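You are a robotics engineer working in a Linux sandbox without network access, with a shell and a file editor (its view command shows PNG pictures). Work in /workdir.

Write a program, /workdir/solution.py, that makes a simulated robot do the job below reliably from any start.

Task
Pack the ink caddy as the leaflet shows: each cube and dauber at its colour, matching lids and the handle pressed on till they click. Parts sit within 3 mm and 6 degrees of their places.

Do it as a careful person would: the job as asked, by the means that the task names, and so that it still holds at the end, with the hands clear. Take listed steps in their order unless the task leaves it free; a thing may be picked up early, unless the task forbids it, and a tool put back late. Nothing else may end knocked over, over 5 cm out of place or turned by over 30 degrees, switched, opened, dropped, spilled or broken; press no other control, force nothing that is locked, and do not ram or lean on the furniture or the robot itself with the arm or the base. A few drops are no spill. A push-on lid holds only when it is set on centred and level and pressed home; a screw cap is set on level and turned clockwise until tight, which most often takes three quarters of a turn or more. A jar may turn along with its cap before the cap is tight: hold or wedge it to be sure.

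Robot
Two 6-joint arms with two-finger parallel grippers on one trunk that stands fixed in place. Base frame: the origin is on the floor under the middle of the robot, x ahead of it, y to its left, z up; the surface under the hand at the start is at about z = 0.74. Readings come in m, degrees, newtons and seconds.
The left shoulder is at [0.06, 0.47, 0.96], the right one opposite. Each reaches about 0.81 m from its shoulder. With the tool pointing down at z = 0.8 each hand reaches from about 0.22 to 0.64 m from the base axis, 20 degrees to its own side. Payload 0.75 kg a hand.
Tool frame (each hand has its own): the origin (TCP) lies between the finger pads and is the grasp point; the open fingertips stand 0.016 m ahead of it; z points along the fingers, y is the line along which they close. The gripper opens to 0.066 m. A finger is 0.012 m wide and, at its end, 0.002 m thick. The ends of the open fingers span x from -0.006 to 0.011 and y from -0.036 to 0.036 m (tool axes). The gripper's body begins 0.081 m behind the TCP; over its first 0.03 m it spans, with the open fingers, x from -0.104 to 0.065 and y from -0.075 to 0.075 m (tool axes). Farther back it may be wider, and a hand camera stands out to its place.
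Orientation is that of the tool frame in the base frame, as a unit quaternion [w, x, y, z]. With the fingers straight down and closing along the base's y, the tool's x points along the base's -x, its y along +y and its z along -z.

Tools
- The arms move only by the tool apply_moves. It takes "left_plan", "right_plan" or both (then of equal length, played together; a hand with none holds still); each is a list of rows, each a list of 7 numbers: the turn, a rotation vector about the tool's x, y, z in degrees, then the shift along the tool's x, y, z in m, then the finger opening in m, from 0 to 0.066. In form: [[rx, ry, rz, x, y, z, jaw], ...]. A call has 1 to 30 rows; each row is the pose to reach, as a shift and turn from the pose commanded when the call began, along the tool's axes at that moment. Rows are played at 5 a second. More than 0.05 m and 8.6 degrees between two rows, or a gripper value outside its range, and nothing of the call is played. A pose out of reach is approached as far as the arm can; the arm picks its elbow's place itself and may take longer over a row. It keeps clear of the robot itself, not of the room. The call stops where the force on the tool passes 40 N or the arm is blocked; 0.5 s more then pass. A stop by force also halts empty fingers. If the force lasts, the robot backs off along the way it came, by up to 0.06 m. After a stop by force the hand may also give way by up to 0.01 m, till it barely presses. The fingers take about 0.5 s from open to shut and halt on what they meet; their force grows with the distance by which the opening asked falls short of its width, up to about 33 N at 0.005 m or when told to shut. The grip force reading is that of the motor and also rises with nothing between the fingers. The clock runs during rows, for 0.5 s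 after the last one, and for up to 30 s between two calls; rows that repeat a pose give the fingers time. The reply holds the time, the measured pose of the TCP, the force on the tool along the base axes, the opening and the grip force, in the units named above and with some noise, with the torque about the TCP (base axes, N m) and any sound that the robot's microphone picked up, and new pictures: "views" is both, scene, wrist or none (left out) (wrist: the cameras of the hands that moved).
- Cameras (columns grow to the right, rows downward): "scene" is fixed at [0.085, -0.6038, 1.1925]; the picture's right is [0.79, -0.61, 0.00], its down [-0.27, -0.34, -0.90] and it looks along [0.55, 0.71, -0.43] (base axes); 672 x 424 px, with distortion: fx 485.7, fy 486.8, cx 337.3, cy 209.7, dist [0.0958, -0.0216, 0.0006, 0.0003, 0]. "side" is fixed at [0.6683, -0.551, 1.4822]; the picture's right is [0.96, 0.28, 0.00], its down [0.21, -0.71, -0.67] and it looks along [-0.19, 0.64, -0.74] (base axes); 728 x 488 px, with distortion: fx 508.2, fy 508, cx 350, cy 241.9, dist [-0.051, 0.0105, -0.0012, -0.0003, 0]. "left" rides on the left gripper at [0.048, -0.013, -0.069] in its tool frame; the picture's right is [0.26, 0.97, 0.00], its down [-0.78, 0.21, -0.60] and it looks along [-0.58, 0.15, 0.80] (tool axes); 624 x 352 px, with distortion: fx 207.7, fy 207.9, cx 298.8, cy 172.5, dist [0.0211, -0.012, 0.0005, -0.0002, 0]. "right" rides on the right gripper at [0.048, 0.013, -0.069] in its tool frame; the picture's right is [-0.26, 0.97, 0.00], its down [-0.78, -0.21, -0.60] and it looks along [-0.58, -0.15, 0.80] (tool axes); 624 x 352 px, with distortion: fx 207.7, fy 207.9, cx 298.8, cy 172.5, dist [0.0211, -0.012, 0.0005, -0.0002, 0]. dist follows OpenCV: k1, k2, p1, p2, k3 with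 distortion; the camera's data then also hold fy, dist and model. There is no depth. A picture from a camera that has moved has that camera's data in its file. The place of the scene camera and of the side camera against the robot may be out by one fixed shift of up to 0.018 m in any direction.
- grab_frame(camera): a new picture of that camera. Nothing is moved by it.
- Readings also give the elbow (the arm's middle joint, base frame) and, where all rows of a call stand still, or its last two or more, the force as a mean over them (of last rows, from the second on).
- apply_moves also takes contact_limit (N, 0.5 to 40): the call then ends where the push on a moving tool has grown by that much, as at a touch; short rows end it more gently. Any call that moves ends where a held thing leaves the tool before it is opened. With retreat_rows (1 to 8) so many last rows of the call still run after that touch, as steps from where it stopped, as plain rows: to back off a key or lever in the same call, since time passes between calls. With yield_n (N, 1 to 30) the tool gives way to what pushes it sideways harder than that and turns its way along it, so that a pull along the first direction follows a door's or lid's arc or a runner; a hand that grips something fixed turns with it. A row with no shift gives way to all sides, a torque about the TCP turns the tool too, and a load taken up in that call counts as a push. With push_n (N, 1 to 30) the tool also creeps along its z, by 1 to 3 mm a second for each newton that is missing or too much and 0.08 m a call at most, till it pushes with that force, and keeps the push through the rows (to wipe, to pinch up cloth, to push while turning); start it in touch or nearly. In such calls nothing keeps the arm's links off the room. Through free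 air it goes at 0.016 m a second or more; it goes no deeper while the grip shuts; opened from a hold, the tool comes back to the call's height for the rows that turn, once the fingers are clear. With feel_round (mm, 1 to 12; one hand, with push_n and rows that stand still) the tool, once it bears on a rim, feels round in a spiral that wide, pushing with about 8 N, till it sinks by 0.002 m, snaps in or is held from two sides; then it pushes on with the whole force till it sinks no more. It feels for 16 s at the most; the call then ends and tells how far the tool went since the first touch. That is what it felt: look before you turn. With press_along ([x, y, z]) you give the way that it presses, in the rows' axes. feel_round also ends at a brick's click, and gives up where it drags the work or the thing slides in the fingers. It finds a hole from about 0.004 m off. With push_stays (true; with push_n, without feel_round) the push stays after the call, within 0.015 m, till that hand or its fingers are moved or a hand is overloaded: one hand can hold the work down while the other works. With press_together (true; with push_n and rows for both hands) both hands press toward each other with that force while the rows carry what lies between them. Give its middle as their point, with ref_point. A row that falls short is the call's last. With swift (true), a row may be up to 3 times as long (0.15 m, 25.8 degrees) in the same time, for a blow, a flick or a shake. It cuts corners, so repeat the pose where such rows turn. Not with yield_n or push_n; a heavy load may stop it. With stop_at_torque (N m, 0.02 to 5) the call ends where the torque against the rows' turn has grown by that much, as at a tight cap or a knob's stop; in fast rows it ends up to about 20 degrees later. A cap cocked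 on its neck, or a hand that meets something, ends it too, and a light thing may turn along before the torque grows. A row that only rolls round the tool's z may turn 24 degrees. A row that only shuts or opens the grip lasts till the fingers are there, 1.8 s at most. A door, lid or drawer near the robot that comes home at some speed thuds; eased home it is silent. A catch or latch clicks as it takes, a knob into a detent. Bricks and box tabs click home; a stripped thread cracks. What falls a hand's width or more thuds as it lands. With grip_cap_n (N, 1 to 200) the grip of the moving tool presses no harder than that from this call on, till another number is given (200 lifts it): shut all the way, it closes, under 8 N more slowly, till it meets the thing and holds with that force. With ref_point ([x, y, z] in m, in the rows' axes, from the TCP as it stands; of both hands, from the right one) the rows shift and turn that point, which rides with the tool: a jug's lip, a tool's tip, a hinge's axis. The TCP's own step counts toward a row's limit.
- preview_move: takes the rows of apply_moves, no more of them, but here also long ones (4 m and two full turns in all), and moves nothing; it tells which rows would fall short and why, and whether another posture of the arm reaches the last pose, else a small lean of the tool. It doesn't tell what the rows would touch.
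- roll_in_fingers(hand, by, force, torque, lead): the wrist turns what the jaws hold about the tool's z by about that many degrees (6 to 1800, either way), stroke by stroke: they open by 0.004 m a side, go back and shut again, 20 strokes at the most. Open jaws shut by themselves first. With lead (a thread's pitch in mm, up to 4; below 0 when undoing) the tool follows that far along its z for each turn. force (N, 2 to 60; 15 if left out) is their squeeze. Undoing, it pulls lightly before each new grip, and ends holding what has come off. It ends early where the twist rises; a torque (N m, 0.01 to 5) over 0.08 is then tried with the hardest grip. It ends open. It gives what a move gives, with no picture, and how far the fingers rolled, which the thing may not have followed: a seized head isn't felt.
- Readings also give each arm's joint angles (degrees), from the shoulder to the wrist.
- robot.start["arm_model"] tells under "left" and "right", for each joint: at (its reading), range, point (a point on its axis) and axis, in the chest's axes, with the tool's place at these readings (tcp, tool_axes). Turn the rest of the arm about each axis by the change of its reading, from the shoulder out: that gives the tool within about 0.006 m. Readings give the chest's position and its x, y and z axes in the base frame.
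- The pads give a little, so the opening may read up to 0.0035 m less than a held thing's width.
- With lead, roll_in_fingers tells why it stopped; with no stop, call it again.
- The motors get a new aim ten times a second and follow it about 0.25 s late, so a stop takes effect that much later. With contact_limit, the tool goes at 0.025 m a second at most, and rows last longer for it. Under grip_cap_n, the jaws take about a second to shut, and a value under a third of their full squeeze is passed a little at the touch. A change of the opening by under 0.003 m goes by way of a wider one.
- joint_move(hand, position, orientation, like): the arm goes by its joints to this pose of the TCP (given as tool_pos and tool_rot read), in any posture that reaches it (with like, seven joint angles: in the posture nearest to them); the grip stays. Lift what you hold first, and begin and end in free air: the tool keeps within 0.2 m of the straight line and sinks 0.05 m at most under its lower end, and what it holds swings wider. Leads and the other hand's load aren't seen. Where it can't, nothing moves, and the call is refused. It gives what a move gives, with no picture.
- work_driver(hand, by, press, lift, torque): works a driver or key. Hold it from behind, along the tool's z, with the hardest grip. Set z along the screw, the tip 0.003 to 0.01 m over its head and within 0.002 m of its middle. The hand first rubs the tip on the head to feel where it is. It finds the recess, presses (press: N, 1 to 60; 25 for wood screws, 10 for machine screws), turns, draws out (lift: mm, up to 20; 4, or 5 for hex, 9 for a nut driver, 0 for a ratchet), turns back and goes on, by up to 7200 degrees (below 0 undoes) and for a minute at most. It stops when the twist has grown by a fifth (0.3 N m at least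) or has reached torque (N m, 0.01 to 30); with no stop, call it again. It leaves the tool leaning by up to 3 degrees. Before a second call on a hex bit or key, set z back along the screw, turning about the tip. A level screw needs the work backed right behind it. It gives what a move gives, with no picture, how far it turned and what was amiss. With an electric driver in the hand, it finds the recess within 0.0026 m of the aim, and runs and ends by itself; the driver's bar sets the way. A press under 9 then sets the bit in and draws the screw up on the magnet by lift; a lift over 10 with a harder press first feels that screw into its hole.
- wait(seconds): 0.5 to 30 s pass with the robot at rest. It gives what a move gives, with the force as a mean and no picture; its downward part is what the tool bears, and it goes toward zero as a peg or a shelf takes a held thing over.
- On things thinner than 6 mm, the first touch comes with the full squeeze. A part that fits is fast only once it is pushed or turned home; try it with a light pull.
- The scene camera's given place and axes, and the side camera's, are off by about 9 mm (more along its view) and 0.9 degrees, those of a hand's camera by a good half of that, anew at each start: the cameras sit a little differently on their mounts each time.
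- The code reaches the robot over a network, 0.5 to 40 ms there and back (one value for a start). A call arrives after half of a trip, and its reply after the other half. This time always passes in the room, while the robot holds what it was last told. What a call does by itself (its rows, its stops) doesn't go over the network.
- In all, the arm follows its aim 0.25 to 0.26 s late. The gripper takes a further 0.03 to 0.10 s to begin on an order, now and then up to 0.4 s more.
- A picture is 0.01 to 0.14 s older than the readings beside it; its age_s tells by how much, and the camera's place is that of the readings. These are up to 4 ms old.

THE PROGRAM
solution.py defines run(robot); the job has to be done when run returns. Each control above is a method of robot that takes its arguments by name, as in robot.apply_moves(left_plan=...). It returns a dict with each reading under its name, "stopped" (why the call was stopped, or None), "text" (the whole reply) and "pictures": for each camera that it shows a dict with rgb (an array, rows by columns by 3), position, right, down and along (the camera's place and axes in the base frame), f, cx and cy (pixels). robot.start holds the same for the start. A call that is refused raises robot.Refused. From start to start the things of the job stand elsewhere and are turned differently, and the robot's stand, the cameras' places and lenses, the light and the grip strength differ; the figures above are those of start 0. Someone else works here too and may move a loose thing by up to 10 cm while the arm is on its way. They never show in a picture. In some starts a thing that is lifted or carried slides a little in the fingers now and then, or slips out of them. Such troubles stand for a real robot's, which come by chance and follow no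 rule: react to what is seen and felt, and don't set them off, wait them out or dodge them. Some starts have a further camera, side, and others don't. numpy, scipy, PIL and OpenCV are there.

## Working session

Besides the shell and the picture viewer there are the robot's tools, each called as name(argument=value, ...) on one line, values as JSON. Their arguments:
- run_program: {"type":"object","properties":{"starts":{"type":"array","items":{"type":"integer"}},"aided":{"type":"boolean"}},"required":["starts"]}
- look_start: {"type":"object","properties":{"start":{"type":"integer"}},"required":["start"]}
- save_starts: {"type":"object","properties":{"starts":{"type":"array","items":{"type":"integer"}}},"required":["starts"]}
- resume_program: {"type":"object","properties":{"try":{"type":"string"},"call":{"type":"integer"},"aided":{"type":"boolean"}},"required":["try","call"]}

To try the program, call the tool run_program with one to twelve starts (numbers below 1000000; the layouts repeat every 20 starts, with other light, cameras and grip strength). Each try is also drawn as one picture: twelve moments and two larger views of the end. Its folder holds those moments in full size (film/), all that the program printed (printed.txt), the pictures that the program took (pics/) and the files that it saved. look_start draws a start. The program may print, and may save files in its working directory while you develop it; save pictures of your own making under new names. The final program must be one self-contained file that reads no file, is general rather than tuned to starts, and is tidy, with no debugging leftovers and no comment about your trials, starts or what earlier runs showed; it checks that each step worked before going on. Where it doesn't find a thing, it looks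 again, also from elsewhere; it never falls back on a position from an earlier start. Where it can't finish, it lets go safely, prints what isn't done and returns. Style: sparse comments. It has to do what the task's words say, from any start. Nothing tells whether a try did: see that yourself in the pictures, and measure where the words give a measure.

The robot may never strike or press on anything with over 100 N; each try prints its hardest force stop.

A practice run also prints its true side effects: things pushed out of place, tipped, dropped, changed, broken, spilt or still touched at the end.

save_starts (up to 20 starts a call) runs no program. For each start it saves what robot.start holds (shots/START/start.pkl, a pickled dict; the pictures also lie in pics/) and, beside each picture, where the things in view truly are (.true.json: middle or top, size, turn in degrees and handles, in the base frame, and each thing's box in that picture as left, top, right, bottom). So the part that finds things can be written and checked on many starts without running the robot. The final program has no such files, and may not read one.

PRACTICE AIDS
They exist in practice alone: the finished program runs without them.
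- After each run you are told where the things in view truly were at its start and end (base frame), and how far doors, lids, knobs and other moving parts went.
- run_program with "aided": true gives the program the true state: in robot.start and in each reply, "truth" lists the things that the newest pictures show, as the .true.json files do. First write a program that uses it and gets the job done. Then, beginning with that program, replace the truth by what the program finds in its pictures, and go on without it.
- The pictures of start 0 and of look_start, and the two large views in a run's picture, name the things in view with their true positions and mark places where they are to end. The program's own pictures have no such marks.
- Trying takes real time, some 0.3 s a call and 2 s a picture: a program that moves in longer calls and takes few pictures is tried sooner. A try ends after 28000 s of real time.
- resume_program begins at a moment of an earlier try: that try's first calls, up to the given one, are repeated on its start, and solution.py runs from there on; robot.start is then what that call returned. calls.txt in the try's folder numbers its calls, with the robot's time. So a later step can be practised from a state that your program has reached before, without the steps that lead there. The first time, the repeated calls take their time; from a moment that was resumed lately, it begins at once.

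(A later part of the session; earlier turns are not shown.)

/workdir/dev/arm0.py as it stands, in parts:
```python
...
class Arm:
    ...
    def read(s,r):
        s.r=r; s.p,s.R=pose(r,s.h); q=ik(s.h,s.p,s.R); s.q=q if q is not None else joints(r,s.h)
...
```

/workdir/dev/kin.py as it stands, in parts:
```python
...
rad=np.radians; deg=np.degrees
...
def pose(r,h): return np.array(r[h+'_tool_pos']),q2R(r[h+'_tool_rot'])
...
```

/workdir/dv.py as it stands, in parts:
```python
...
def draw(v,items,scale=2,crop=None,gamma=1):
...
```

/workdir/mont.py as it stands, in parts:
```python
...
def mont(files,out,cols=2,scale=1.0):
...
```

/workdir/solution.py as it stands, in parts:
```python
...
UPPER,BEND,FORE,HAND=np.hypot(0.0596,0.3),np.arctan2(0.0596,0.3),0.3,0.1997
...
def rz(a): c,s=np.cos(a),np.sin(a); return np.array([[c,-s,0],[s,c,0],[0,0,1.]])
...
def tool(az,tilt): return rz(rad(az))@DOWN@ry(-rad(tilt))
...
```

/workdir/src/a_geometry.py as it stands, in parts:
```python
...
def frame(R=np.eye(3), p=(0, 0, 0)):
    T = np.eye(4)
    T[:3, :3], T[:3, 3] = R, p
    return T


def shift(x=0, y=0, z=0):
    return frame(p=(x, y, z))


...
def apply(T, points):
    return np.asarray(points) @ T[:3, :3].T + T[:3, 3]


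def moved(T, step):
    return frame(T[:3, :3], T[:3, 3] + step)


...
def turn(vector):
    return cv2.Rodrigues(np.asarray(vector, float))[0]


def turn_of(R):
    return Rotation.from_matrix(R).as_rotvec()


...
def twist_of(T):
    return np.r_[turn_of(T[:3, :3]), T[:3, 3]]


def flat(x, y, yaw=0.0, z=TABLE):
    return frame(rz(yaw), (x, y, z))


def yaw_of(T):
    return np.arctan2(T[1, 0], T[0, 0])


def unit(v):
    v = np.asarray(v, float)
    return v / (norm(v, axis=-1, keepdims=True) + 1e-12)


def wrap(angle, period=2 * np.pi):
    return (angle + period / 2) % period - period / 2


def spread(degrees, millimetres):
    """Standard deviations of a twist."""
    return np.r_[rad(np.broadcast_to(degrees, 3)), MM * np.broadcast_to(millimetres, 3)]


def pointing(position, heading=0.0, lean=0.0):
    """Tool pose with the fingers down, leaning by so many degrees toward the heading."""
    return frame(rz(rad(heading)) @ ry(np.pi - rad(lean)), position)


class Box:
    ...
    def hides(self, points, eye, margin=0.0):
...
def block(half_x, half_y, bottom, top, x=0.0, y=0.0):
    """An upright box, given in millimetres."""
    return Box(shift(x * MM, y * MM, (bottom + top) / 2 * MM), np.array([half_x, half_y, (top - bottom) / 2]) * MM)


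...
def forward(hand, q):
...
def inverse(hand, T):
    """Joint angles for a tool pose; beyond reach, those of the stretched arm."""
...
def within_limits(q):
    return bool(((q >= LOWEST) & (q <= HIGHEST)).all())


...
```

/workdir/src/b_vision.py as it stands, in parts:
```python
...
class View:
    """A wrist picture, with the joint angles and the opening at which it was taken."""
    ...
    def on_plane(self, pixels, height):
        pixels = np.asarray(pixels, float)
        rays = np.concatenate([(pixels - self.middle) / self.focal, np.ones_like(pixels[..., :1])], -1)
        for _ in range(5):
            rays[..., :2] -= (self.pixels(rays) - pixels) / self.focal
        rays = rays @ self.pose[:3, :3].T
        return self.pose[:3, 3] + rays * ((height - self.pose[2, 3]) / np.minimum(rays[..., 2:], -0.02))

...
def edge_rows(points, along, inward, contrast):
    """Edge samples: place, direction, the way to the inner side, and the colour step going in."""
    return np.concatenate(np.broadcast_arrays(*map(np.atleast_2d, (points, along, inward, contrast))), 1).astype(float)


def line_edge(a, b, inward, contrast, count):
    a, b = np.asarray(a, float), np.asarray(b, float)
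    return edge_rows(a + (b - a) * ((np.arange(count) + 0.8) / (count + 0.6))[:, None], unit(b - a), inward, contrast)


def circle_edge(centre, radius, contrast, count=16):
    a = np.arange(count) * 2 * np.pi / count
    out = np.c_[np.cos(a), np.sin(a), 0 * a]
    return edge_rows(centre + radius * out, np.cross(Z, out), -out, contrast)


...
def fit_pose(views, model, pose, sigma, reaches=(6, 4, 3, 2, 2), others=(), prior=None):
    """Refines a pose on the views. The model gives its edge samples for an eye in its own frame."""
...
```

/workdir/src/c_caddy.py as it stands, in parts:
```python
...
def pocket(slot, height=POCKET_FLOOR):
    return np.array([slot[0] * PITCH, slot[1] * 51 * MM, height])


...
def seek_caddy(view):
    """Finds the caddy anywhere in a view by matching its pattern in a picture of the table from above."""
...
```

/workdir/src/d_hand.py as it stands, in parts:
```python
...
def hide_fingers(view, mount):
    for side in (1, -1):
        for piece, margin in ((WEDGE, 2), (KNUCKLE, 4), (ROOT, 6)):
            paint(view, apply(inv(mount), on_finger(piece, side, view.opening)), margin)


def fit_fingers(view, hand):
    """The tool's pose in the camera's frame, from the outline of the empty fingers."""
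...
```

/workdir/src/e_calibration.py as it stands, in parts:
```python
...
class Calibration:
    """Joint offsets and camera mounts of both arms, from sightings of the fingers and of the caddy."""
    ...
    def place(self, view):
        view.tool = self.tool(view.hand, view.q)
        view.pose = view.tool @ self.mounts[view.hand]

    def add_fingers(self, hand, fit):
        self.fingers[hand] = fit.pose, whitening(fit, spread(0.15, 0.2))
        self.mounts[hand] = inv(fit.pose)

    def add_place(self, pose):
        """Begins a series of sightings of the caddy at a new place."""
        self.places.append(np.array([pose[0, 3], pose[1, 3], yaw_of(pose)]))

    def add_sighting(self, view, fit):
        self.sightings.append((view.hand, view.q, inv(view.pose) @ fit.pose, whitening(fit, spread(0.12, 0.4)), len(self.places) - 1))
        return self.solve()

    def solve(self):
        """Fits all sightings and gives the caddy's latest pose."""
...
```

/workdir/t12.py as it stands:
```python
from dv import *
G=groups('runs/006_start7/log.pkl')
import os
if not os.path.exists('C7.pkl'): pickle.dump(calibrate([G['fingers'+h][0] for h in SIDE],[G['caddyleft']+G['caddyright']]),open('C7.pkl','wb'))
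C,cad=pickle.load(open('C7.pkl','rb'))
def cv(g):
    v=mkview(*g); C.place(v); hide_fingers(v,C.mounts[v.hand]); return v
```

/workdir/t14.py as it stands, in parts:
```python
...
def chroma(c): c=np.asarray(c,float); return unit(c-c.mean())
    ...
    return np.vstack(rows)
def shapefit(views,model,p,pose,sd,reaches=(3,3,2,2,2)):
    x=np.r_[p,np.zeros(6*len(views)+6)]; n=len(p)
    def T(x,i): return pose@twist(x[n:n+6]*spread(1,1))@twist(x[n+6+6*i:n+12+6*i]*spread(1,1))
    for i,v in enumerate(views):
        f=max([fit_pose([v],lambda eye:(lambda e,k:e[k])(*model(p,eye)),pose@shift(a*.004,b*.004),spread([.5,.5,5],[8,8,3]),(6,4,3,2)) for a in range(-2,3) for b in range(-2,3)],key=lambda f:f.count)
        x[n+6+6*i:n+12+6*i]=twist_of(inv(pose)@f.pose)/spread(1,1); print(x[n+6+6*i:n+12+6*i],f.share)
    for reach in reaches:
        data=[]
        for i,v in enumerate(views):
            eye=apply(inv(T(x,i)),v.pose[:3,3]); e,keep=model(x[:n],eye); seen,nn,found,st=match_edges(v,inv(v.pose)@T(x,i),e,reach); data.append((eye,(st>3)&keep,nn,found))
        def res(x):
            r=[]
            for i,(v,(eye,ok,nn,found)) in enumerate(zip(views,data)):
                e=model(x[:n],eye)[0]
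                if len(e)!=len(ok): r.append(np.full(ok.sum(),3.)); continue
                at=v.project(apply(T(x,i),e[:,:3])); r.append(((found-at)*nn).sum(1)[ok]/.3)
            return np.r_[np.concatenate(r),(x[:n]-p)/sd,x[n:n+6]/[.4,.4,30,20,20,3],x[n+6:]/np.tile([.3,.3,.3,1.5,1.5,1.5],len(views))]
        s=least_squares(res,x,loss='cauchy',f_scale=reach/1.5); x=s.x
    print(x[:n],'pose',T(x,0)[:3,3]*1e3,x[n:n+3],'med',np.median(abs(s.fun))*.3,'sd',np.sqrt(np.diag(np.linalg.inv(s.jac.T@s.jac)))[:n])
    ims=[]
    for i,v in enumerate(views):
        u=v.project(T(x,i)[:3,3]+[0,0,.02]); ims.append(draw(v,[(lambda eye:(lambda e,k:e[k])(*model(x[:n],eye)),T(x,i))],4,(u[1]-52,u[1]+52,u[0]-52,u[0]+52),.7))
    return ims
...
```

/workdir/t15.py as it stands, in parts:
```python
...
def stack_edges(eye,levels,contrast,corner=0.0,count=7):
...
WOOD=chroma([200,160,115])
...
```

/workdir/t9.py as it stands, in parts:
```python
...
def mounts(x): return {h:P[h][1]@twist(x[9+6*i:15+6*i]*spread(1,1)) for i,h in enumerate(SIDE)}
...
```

View /workdir/v/f.png

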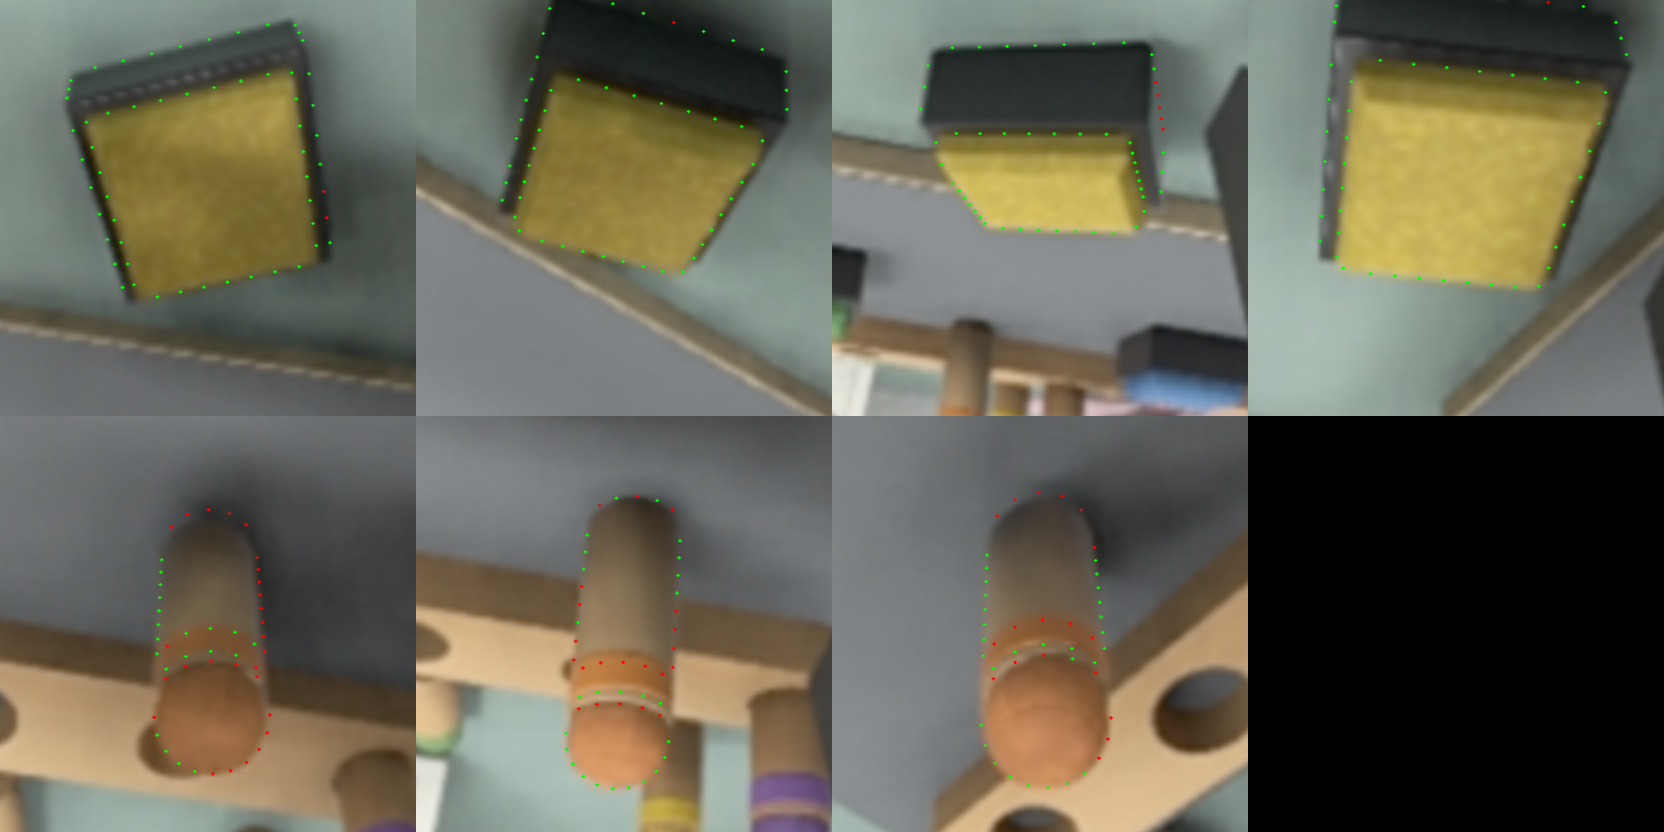

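```bash
cd /workdir && cat > t16.py <<'E'
from t15 import *
def cube2(p,eye):
    half,h,a,b,c,top,foot,zf=p
    e1=stack_edges(eye,[(foot,0),(half,zf),(half,h)],DARK); e2=stack_edges(eye,[(a,h),(a,b),(c,top)],chroma([190,170,40]))
    return np.vstack([e1,e2]),np.r_[~Box(shift(0,0,(h+b)/2*MM),np.array([a,a,(b-h)/2])*MM).hides(e1[:,:3],eye,.0015),np.ones(len(e2),bool)]
ims=shapefit([cv(g) for g in G['cube']],cube2,np.array([16.5,13,14,16,12,20,15.8,12.]),flat(.407,.256,rad(115)),np.array([.1,3,3,3,3,.3,1,.1]))
ims=[]
for g in G['handle']: ims.append((255*(g[1]['rgb'][:,:,::-1]/255)**.7).astype(np.uint8))
mont(ims,'v/f.png',2,1.3)
for g in G['handle']: print(cv(g).pose[:3,3])
E
python3 t16.py
```

```text
[ 0.08 -0.03 -0.32  0.08  0.01  0.06] 0.8409252141159059
[ 0.07 -0.02 -0.12 -0.58  0.23  0.76] 0.7561499249693752
[ 0.09  0.05 -0.13 -1.85 -0.57 -0.75] 0.7466233318653465
[ 0.   -0.11 -0.57  0.01  0.17 -0.31] 0.8088163243512639
[16.5  13.26 14.05 16.47 12.12 19.65 16.33 12.  ] pose [407.2  256.14 739.58] [ 0.58 -0.04 -0.47] med 0.1171166509543299 sd [0.07 0.13 0.07 0.22 0.17 0.28 0.1  0.1 ]
[ 0.46 -0.2   0.92]
[ 0.45 -0.21  0.86]
[ 0.46 -0.13  0.86]
[ 0.46 -0.28  0.86]
[ 0.48 -0.33  0.96]
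[ 0.57 -0.3   0.96]
```

View /workdir/v/f.png

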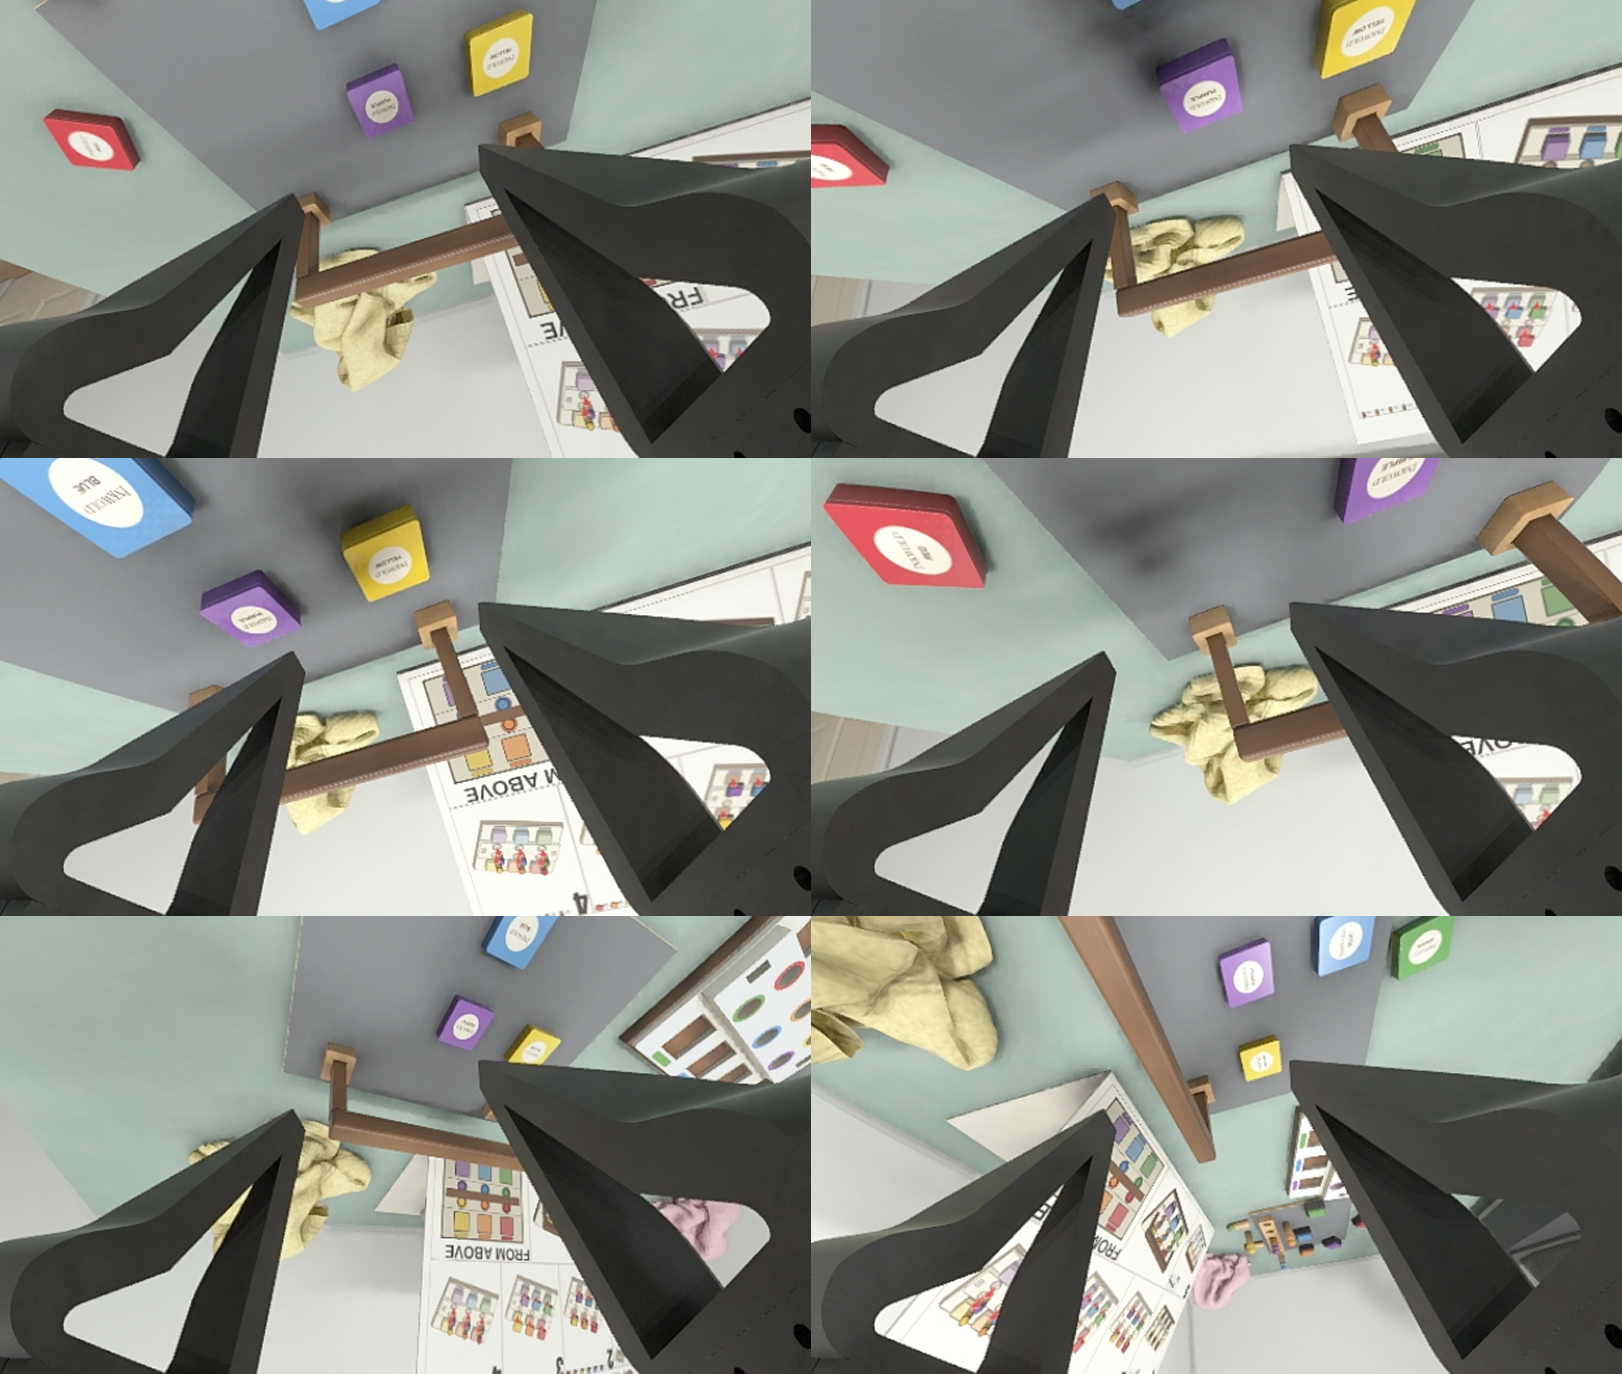

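```bash
cd /workdir && cat > t17.py <<'E'
from t15 import *
def box_edges(eye,box,contrast,step=.008,only=(0,1,2)):
    c,h=box.pose[:3,3],box.half; e=eye-c; rows=[]; I=np.eye(3)
    for k in only:
        i,j=(k+1)%3,(k+2)%3
        for s,t in itertools.product((1,-1),repeat=2):
            if (s*e[i]>h[i])!=(t*e[j]>h[j]):
                o=s*h[i]*I[i]+t*h[j]*I[j]; rows.append(line_edge(c+o-h[k]*I[k],c+o+h[k]*I[k],-unit(o),contrast,box.n[k]))
    return np.vstack(rows) if rows else np.zeros((0,12))
BROWN=unit([-.2,-.7,-.7])
def handle(p,eye):
    L,W,zb,zt,u,a,b,sa,sb,sz=p
    bar=block(L,W,zb,zt); bar.n=(24,3,3); legs=[block(a,b,sz,zb,s*u) for s in(1,-1)]; soc=[block(sa,sb,0,sz,s*u) for s in(1,-1)]
    rows=[];keep=[]
    for B in [bar]+legs+soc:
        if B is not bar: B.n=(4,4,8) if B in legs else (4,4,3)
        e=box_edges(eye,B,WOOD if B in soc else BROWN,only=(2,) if B in legs else (0,1,2)); k=np.ones(len(e),bool)
        for O in [bar]+legs:
            if O is not B: k&=~O.hides(e[:,:3],eye,.002)
        rows.append(e); keep.append(k)
    return np.vstack(rows),np.concatenate(keep)
vs=[cv(g) for g in G['handle']]
a=vs[2].on_plane(np.array([435,618-458])/1.3,.755); b=vs[3].on_plane(np.array([1212-811,622-458])/1.3,.755); print(a,b,norm(a-b))
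pose=flat(*((a+b)/2)[:2],np.arctan2(*(a-b)[[1,0]]),.749)
def tri(pairs):
    A=np.zeros((3,3));B=np.zeros(3)
    for v,u in pairs:
        d=unit(v.on_plane(np.array(u)/1.3,.74)-v.pose[:3,3]); Pm=np.eye(3)-np.outer(d,d); A+=Pm; B+=Pm@v.pose[:3,3]
    return np.linalg.solve(A,B)
print(apply(inv(pose),tri([(vs[0],(297,305)),(vs[1],(1118-811,315)),(vs[3],(1242-811,760-458))]))*1e3)
import t14
x=np.array([94,8,68,82,87,5,7,11,13,14.])
f=fit_pose(vs,lambda eye:(lambda e,k:e[k])(*handle(x,eye)),pose,spread([.1,.1,3],[8,8,1]),(8,6,4,3)); print(f.share)
ims=[draw(v,[(lambda eye:(lambda e,k:e[k])(*handle(x,eye)),f.pose)],2,(50,280,150,480)) for v in vs[:6]]
mont(ims,'v/f.png',2,1)
E
python3 t17.py
```

```text
[ 0.61 -0.13  0.76] [ 0.6  -0.3   0.76] 0.1740430678298577
[-92.57  -5.84  88.81]
0.27367327821387916
```

View /workdir/v/f.png

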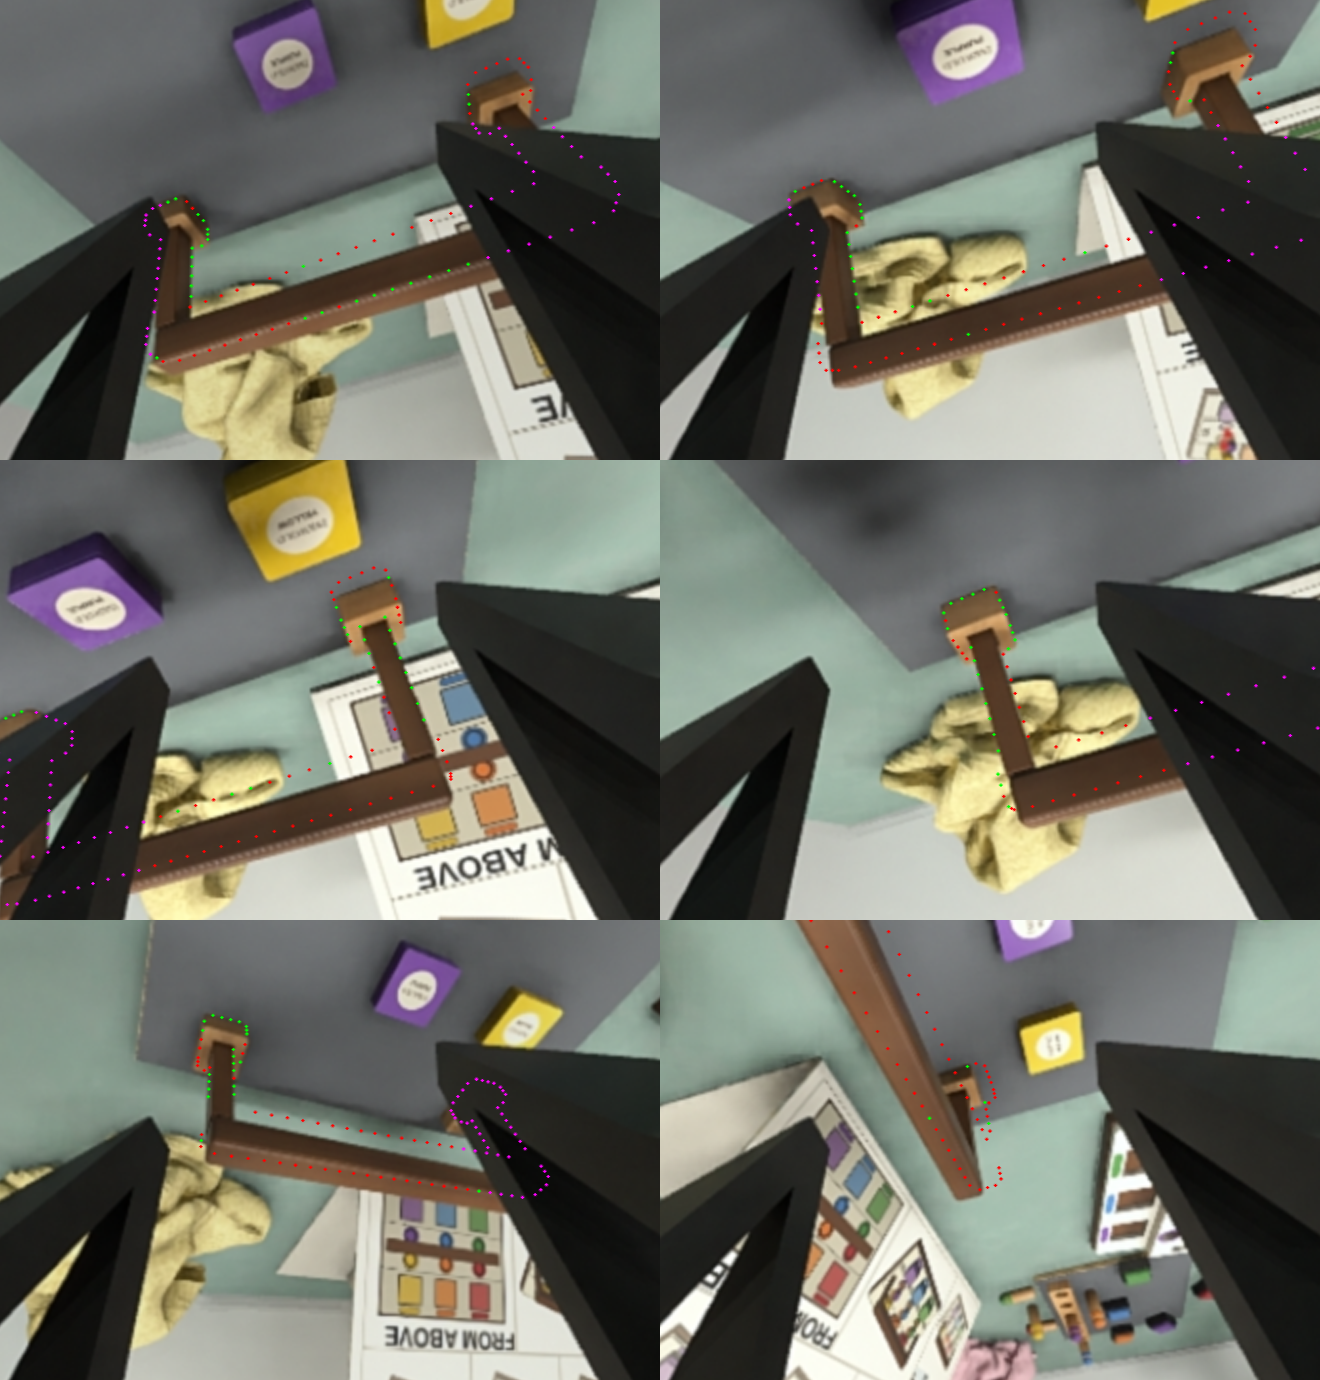

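```bash
cd /workdir && cat >> t17.py <<'E'
x=np.array([92.5,7,76,90,87,5,6.5,11,13,14.])
_d=draw
def draw2(v,items,*a): return _d(v,items,2,(50,280,150,480))
t14.draw=draw2
src=open('t14.py').read()
import inspect
code=inspect.getsource(t14.shapefit).replace('    for i,v in enumerate(views):\n        f=max','    for i,v in enumerate([]):\n        f=max').replace('(3,3,2,2,2)','(8,6,5,4,3,3,2,2,2)').replace('[.3,.3,.3,1.5,1.5,1.5]','[.1,.1,.1,.7,.7,.7]').replace('[.4,.4,30,20,20,3]','[1,1,30,20,20,1]')
exec(code,t14.__dict__)
ims=t14.shapefit(vs,handle,x,pose,np.array([2,2,4,4,.2,1,1,2,2,3.]))
mont(ims,'v/f.png',3,.8)
E
python3 t17.py
```

```text
[ 0.61 -0.13  0.76] [ 0.6  -0.3   0.76] 0.1740430678298577
[-92.57  -5.84  88.81]
0.27367327821387916
[91.37  6.49 72.77 89.83 87.05  4.71  7.15 11.59 13.02 14.84] pose [ 609.07 -216.79  747.75] [-0.24  0.33  0.18] med 0.14775345068404921 sd [0.22 0.1  0.21 0.23 0.19 0.09 0.25 0.06 0.13 0.21]
```

View /workdir/v/f.png

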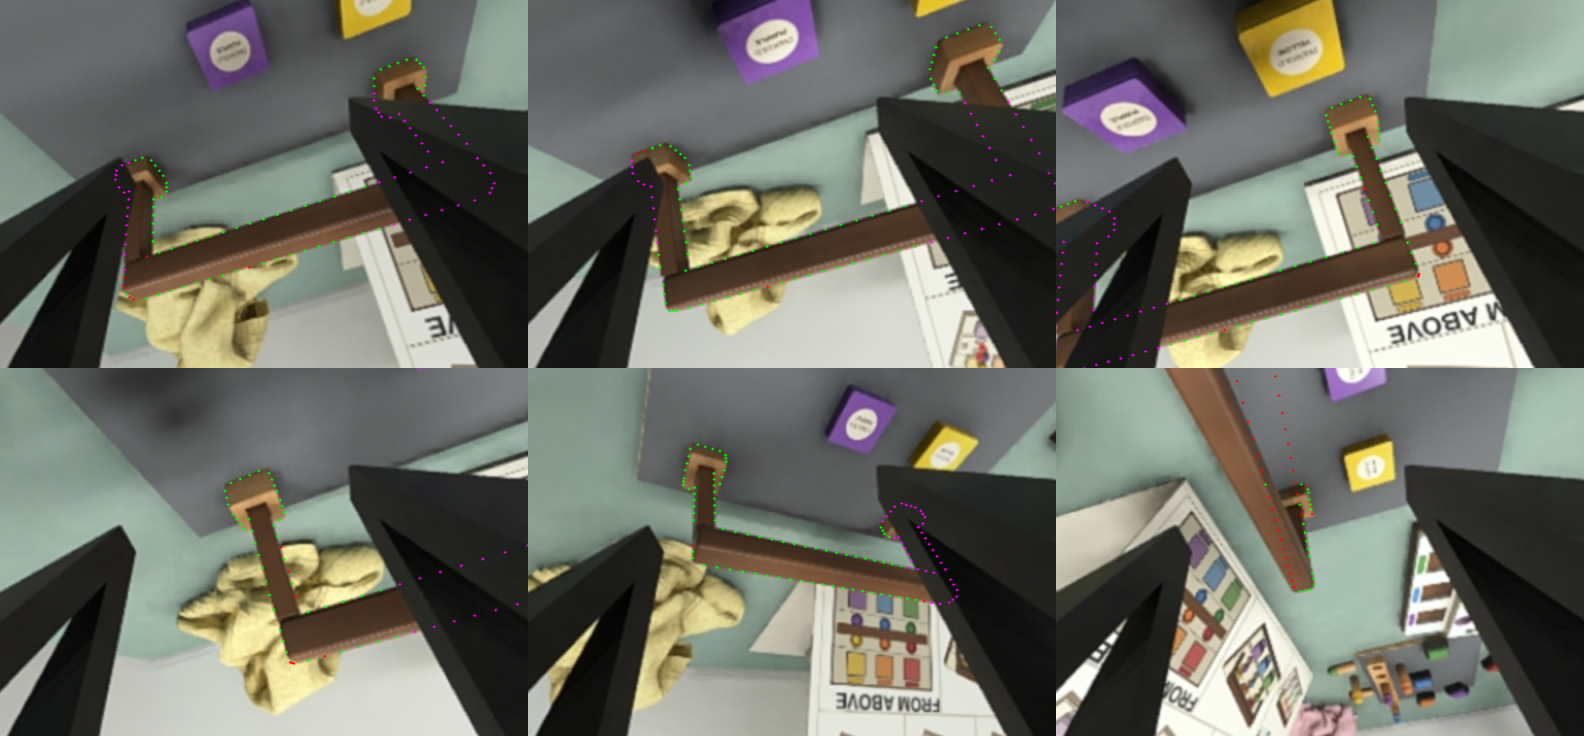

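```bash
cd /workdir && cat > t18.py <<'E'
from t15 import *
vs=[cv(g) for g in G['handle']]
for v,us in ((vs[0],[(381,103),(499,56)]),(vs[4],[(465,1022-916),(534,1047-916)]),(vs[5],[(1247-811,974-916),(1260-811,1060-916)])):
    print(v.on_plane((np.array(us)+.5)/1.3-.5,.7595)*1e3,deg(v.q))
print(G['handle'][5][2]['text'],G['handle'][5][1]['age_s'])
E
python3 t18.py
```

```text
[[ 542.81 -213.55  759.5 ]
 [ 546.48 -142.93  759.5 ]] [31.28 31.51 83.95 -9.39 51.59 36.52]
[[ 542.93 -217.26  759.5 ]
 [ 545.06 -145.68  759.5 ]] [ 18.18  26.14  84.29   4.26  60.33 -23.41]
[[ 545.76 -217.56  759.5 ]
 [ 549.12 -145.85  759.5 ]] [ 20.63  45.82  49.09   9.56  81.53 -70.57]
t: 196.1
left_tool_pos: [0.3466, 0.353, 0.9827]
left_tool_rot: [0.005, -0.002, 1.0, -0.004]
left_contact_force: [1.0, -0.3, 0.0]
left_torque: [0.01, -0.03, 0.03]
left_width: 0.066
left_finger_force: 0.0
left_joint angles: [22.1, -7.7, 0.0, 113.8, 0.3, 73.3, 22.1]
left_elbow: [0.078, 0.4625, 1.2683]
right_tool_pos: [0.5802, -0.2391, 0.9041]
right_tool_rot: [-0.063, 0.705, -0.704, -0.062]
right_contact_force: [-12.6, -3.7, -2.3]
right_torque: [0.01, -0.15, -0.02]
right_width: 0.0661
right_finger_force: 0.1
right_joint angles: [20.7, 45.8, 0.0, 49.0, 9.5, 81.6, -70.6]
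right_elbow: [0.2991, -0.3803, 1.1265]
right joints allow a turn about the tool's z of: [240.0, -100.0]
chest position: [0.0001, 0.0002, 0.9601]
chest axes: [[1.0, 0.0, 0.0], [0.0, 1.0, 0.0], [0.0, 0.0, 1.0]] 0.112
```

```bash
cd /workdir
cat > src/f_parts.py <<'E'
# ---------------------------------------------------------------- the parts

def chroma(rgb):
    rgb = np.asarray(rgb, float)
    return rgb - rgb.mean(-1, keepdims=True)


PALETTE = {"red": (190, 45, 55), "orange": (220, 120, 45), "yellow": (220, 190, 45),
           "green": (70, 145, 65), "blue": (55, 120, 200), "purple": (120, 65, 170)}
TINT = {colour: unit(chroma(rgb)) for colour, rgb in PALETTE.items()}
WOOD, WALNUT = unit(chroma((200, 160, 115))), unit((-0.2, -0.7, -0.7))
FACES = np.array([X, Y, -X, -Y])


def stack_edges(eye, levels, contrast, corner=0.0):
    """Outline of a convex stack of squares, each given by its half width and height in millimetres."""
    half, z = np.array(levels).T * MM
    sides = [(FACES @ eye - half[i]) * (z[i + 1] - z[i]) + (eye[2] - z[i]) * (half[i] - half[i + 1]) > 0
             for i in range(len(z) - 1)]
    front = np.array([np.full(4, eye[2] < z[0]), *sides, np.full(4, eye[2] > z[-1])])
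    rows = []
    for k, i in itertools.product(range(4), range(len(z))):
        out, along = FACES[k], FACES[(k + 1) % 4]
        if front[i, k] != front[i + 1, k]:
            middle, end = out * half[i] + z[i] * Z, along * (half[i] - corner)
            rows.append(line_edge(middle - end, middle + end, unit(z.mean() * Z - middle), contrast, 7))
        if i and front[i, k] != front[i, (k + 1) % 4]:
            a, b = [(out + along) * (half[j] - corner) + z[j] * Z for j in (i - 1, i)]
            aside = unit(np.cross(Z, eye - a))
            aside *= np.sign(aside @ a)
            rows.append(line_edge(a + aside * corner, b + aside * corner, -aside, contrast, int(1 + (b - a)[2] / 0.0045)))
    return np.vstack(rows)


def box_edges(eye, box, contrast, counts):
    """Outline of an upright box, with so many samples on its edges along x, y and z."""
    centre, half, axes = box.pose[:3, 3], box.half, np.eye(3)
    rows = [np.zeros((0, 12))]
    for k, s, t in itertools.product(range(3), (1, -1), (1, -1)):
        i, j = (k + 1) % 3, (k + 2) % 3
        if counts[k] and (s * (eye - centre)[i] > half[i]) != (t * (eye - centre)[j] > half[j]):
            out, end = s * half[i] * axes[i] + t * half[j] * axes[j], half[k] * axes[k]
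            rows.append(line_edge(centre + out - end, centre + out + end, -unit(out), contrast, counts[k]))
    return np.vstack(rows)


def rod_edges(eye, radius, heights, contrast):
    toward, swing = np.arctan2(eye[1], eye[0]), np.arccos(min(radius / np.hypot(*eye[:2]), 1))
    outs = [np.array([np.cos(a), np.sin(a), 0]) for a in (toward - swing, toward + swing)]
    return np.vstack([edge_rows(out * radius + np.outer(heights, Z), Z, -out, contrast) for out in outs])


def arc_edges(eye, radius, height, inward, contrast, angles=(-50, -25, 0, 25, 50)):
    a = np.arctan2(eye[1], eye[0]) + rad(angles)
    out = np.c_[np.cos(a), np.sin(a), 0 * a]
    return edge_rows(out * radius + height * Z, np.cross(Z, out), inward, contrast)


def dome_edges(eye, radius, bottom, top, contrast):
    size = np.array([radius, radius, top - bottom])
    sight = (eye - bottom * Z) / size
    way, distance = unit(sight), norm(sight)
    across, a = unit(np.cross(way, Z)), rad(np.arange(0, 181, 18))[:, None]
    ball = way / distance + np.sqrt(max(1 - distance ** -2, 0)) * (np.cos(a) * across + np.sin(a) * np.cross(across, way))
    points, normals = ball * size + bottom * Z, unit(ball / size)
    return edge_rows(points, unit(np.cross(normals, eye - points)), -normals, contrast)


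class Part:
    """A thing to pack. Its frame has z up from the middle of its foot."""

    def __init__(self, colour=None):
        self.colour, self.pose = colour, None
        self.tint = TINT.get(colour)

    def __str__(self):
        return " ".join(filter(None, (self.colour, type(self).__name__.lower())))


class Cube(Part):
    width, height = 33 * MM, 20 * MM
    boxes = [block(16.5, 16.5, 0, 13.2), block(14, 14, 13.2, 20)]

    def edges(self, eye):
        body = stack_edges(eye, [(16.4, 0), (16.5, 13.2)], DARK)
        pad = stack_edges(eye, [(14.05, 13.2), (14.05, 16.4), (12.1, 19.7)], self.tint)
        return np.vstack([body[~block(14, 14, 13.2, 17).hides(body[:, :3], eye, 1.5 * MM)],
                          pad[~block(16, 16, 0, 12.5).hides(pad[:, :3], eye)]])


class Lid(Part):
    width, height = 33 * MM, 10.6 * MM
    boxes = [block(16.5, 16.5, 0, 10.6)]

    def edges(self, eye):
        outline = stack_edges(eye, [(16.4, 0), (16.4, 10.6)], self.tint, 2.3 * MM)
        if eye[2] < self.height + 0.15 * norm(eye):
            return outline
        return np.vstack([outline, circle_edge(self.height * Z, 10 * MM, unit(-self.tint - 0.7 * DARK))])


class Dauber(Part):
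    width, height = 16 * MM, 48 * MM
    boxes = [block(7.5, 7.5, 0, 48)]

    def edges(self, eye):
        paint = unit(self.tint - 0.6 * WOOD)
        rows = [rod_edges(eye, 8 * MM, np.arange(3, 28, 3.5) * MM, WOOD), rod_edges(eye, 8 * MM, np.array([31, 34]) * MM, self.tint),
                dome_edges(eye, 7.7 * MM, 41 * MM, 48 * MM, self.tint), arc_edges(eye, 8 * MM, 29 * MM, Z, paint),
                arc_edges(eye, 8 * MM * np.sign(eye[2]), 0, Z, WOOD)]
        return np.vstack(rows)


class Handle(Part):
    width, height = 14 * MM, 90 * MM
    boxes = [block(91.5, 6.6, 72.6, 89.8), block(4.7, 6.8, 0, 72.6, 87), block(4.7, 6.8, 0, 72.6, -87)]

    def edges(self, eye):
        rows = []
        for box, counts in zip(self.boxes, [(30, 3, 3), (0, 0, 14), (0, 0, 14)]):
            edges = box_edges(eye, box, WALNUT, counts)
            for other in self.boxes:
                if other is not box:
                    edges = edges[~other.hides(edges[:, :3], eye, 1.5 * MM)]
            rows.append(edges)
        return np.vstack(rows)


E
cat > src/g_arm.py <<'E'
# ---------------------------------------------------------------- arm control

SLACK = rad([0.16, 1.03, 0.45, 0.15, 0.28, 0.25])


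def sag(q):
    """How far beyond its place a joint has to be told to go to carry the arm's weight."""
    upper, lower = np.sin(q[1] + BEND), np.sin(q[1] + q[2])
    return -rad([0, 0.7 * upper + 1.05 * lower, 0.3 * lower, 0, 0, 0])


def eased(count):
    s = np.arange(1, count + 1) / count
    return s * s * (3 - 2 * s)


def between(A, B, share):
    return frame(A[:3, :3] @ turn(share * turn_of(A[:3, :3].T @ B[:3, :3])), A[:3, 3] + share * (B - A)[:3, 3])


class Arm:
    """One arm, driven in calibrated coordinates. Each joint is told to go past its aim by its friction's slack."""

    def __init__(self, robot, hand, calibration):
        self.robot, self.hand, self.calibration = robot, hand, calibration
        self.jaw, self.slack, self.load = OPEN, np.zeros(6), None
        self.read(robot.start)

    def read(self, reply):
        w, x, y, z = reply[f"{self.hand}_tool_rot"]
        self.q = inverse(self.hand, frame(Rotation.from_quat([x, y, z, w]).as_matrix(), reply[f"{self.hand}_tool_pos"]))
        self.reply, self.opening = reply, reply[f"{self.hand}_width"]

    @property
    def pose(self):
        return self.calibration.tool(self.hand, self.q)

    def joints_for(self, T):
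        q = inverse(self.hand, T) - self.calibration.offsets[self.hand]
        q[5] = wrap(q[5])
        return q

    def reaches(self, T):
        return within_limits(self.joints_for(T))

    def send(self, rows, **options):
        self.read(self.robot.apply_moves(**{f"{self.hand}_plan": np.array(rows, float).tolist()}, views="none", **options))
        return self.reply["stopped"]

    def play(self, path, **options):
        """Follows a path of joint angles; gives the reason if it was stopped."""
        while len(path):
            start, slack = self.q, self.slack
            origin = inv(forward(self.hand, start + slack + sag(start)))
            rows, last = [], start
            for q in path[:28]:
                going = abs(q - last) > rad(0.015)
                slack, last = np.where(going, np.sign(q - last) * SLACK, slack), np.where(going, q, last)
                step = twist_of(origin @ forward(self.hand, q + slack + sag(q)))
                rows.append([*deg(step[:3]), *step[3:], self.jaw])
            path = path[28:]
            stopped = self.send(rows + rows[-1:], **options)
            self.slack = slack
            if stopped:
                return stopped
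        return None

    def slide(self, T, step=0.02, **options):
        """Moves the tool along a straight line, by at most this much a row."""
        start = self.pose
        change = twist_of(inv(start) @ T)
        count = int(1.5 * max(norm(change[3:]) / step, norm(change[:3]) / rad(5))) + 1
        return self.play([self.joints_for(between(start, T, s)) for s in eased(count)], **options)

    def swing(self, q):
        """Moves the joints evenly to these angles."""
        poses = [forward(self.hand, self.q + s * (q - self.q)) for s in np.linspace(0, 1, 9)]
        steps = np.array([twist_of(inv(a) @ b) for a, b in zip(poses, poses[1:])])
        count = int(12 * max(norm(steps[:, 3:], axis=1).max() / 0.032, norm(steps[:, :3], axis=1).max() / rad(7))) + 2
        return self.play([self.q + s * (q - self.q) for s in eased(count)])

    def settle(self, T, within=0.3 * MM):
        """Corrects the tool's place across the vertical until it is that close."""
        for _ in range(4):
            miss = (T - self.pose)[:3, 3]
            if norm(miss[:2]) < within and abs(miss[2]) < 4 * within:
                break
            self.slide(T)

    def grip(self, opening):
        self.jaw = opening
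        self.send([[0, 0, 0, 0, 0, 0, opening]] * 2)

    def look(self):
        picture = self.robot.grab_frame(camera=self.hand)["pictures"][self.hand]
        view = View(picture, self.hand, self.q, self.opening)
        self.calibration.place(view)
        hide_fingers(view, self.calibration.mounts[self.hand])
        return view


E
cat > rec.py <<'E'
# ---------------------------------------------------------------- development only
import pickle, time
np.set_printoptions(precision=2, suppress=True, linewidth=170)


class Recorder:
    def __init__(self, robot):
        self.robot, self.start, self.Refused, self.calls = robot, robot.start, robot.Refused, 0
        self.file = open("calls.pkl", "wb")
        pickle.dump(("start", {}, robot.start), self.file)

    def __getattr__(self, name):
        if name.startswith("__"):
            raise AttributeError(name)

        def call(**options):
            self.calls += 1
            try:
                reply = getattr(self.robot, name)(**options)
            except self.Refused as refusal:
                pickle.dump((name, options, str(refusal)), self.file)
                raise
            pickle.dump((name, options, reply), self.file)
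            self.file.flush()
            return reply
        return call


def show(T):
    return f"{T[:3, 3] * 1e3} {deg(turn_of(T[:3, :3]))}"


def extra(reply):
    return [line for line in reply["text"].split("\n") if not line.startswith(("left", "right", "chest", "t:"))]


E
cat > exp1.py <<'E'
def locate(view, part, guess, sigma, grid=(-6, 0, 6), others=()):
    fits = [fit_pose([view], part.edges, moved(guess, np.array([a, b, 0]) * MM), sigma, others=others) for a in grid for b in grid]
    return max(fits, key=lambda f: f.count)


def truth(robot, name):
    t = [t for t in robot.start["truth"] if t["name"] == name][0]
    return flat(t["centre"][0], t["centre"][1], rad(t["yaw"]), t["foot_top_z"][0])


def go(arm, T):
    arm.swing(arm.joints_for(T))
    print(arm.hand, 'go', arm.reply["t"], T[:3, 3], 'miss', (arm.pose - T)[:3, 3] * 1e3, deg(arm.q - arm.joints_for(T)), arm.reaches(T))


def line(arm, T, **k):
    s = arm.slide(T, **k)
    print(arm.hand, 'line', arm.reply["t"], T[:3, 3], 'miss', (arm.pose - T)[:3, 3] * 1e3, deg(arm.q - arm.joints_for(T)), arm.reply[arm.hand + '_contact_force'], arm.reaches(T), s)


def settle(arm, T):
    for i in range(4):
        miss = (T - arm.pose)[:3, 3]
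        if norm(miss[:2]) < .0003: break
        line(arm, T)


def sight(arm, cal, guess, new=False):
    v = arm.look()
    f = Fit(None) if guess is None else fit_pose([v], caddy_edges, guess, spread(3, 10), (10, 8, 6, 4, 3, 2, 2))
    if f.share < .7:
        f = seek_caddy(v)
        if guess is not None and abs(wrap(yaw_of(f.pose) - yaw_of(guess))) > 1.5:
            f = fit_pose([v], caddy_edges, f.pose @ frame(rz(np.pi)), spread(4, 15), (2, 2))
    print('caddy', show(f.pose), f.share, f.count)
    if f.share < .7: return guess
    if new: cal.add_place(f.pose)
    return cal.add_sighting(v, f)


def prepare(robot):
    cal = Calibration()
    L, R = Arm(robot, "left", cal), Arm(robot, "right", cal)
    for a in (L, R):
        cal.add_fingers(a.hand, fit_fingers(View(robot.start["pictures"][a.hand], a.hand, a.q, a.opening), a.hand))
    go(R, pointing((.44, -.02, .93), 30, 5)); caddy = sight(R, cal, None, True)
    go(R, pointing((.46, -.02, .86), 50, 15)); caddy = sight(R, cal, caddy)
    go(R, pointing((.33, -.4, .98)))
    go(L, pointing((.46, .1, .93), -30, 5)); caddy = sight(L, cal, caddy)
    go(L, pointing((.5, .08, .86), -50, 15)); caddy = sight(L, cal, caddy)
    p = min((apply(caddy, pocket(s)) for s in SLOTS if s[0] == 0), key=lambda p: p[0])
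    L.grip(0)
    T = pointing(p, 0, 12) @ shift(*-TIP)
    go(L, moved(T, .03 * Z)); caddy = sight(L, cal, caddy)
    line(L, moved(T, -.006 * Z), step=.004, contact_limit=8)
    print('floor', apply(inv(caddy) @ L.pose, TIP) * 1e3, extra(L.reply))
    T = moved(L.pose, .001 * Z)
    line(L, moved(T, np.array([.345 - caddy[0, 3] - .015, .02 - caddy[1, 3], 0])), step=.012)
    line(L, moved(L.pose, np.array([.012, 0, .06])))
    L.grip(OPEN)
    go(L, pointing((.38, .04, .9))); caddy = sight(L, cal, None, True)
    go(L, pointing((.38, .05, .83), -60, 10)); caddy = sight(L, cal, caddy)
    go(L, pointing((.33, .4, .98)))
    go(R, pointing((.38, .0, .87))); caddy = sight(R, cal, caddy)
    go(R, pointing((.38, -.0, .83), 60, 10)); caddy = sight(R, cal, caddy)
    go(R, pointing((.33, -.4, .98)))
    return cal, L, R, caddy


def run(robot):
    robot = Recorder(robot)
    cal, L, R, caddy = prepare(robot)
    pickle.dump((cal.__dict__, L.slack, R.slack, caddy, robot.start["truth"]), open("/workdir/state1.pkl", "wb"))
    print('calls', robot.calls)
E
cat > mk.sh <<'E'
#!/bin/bash
cd /workdir; cat src/[a-g]_*.py rec.py "$@" > solution.py
E
chmod +x mk.sh; ./mk.sh exp1.py
```

```text
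(no output)
```

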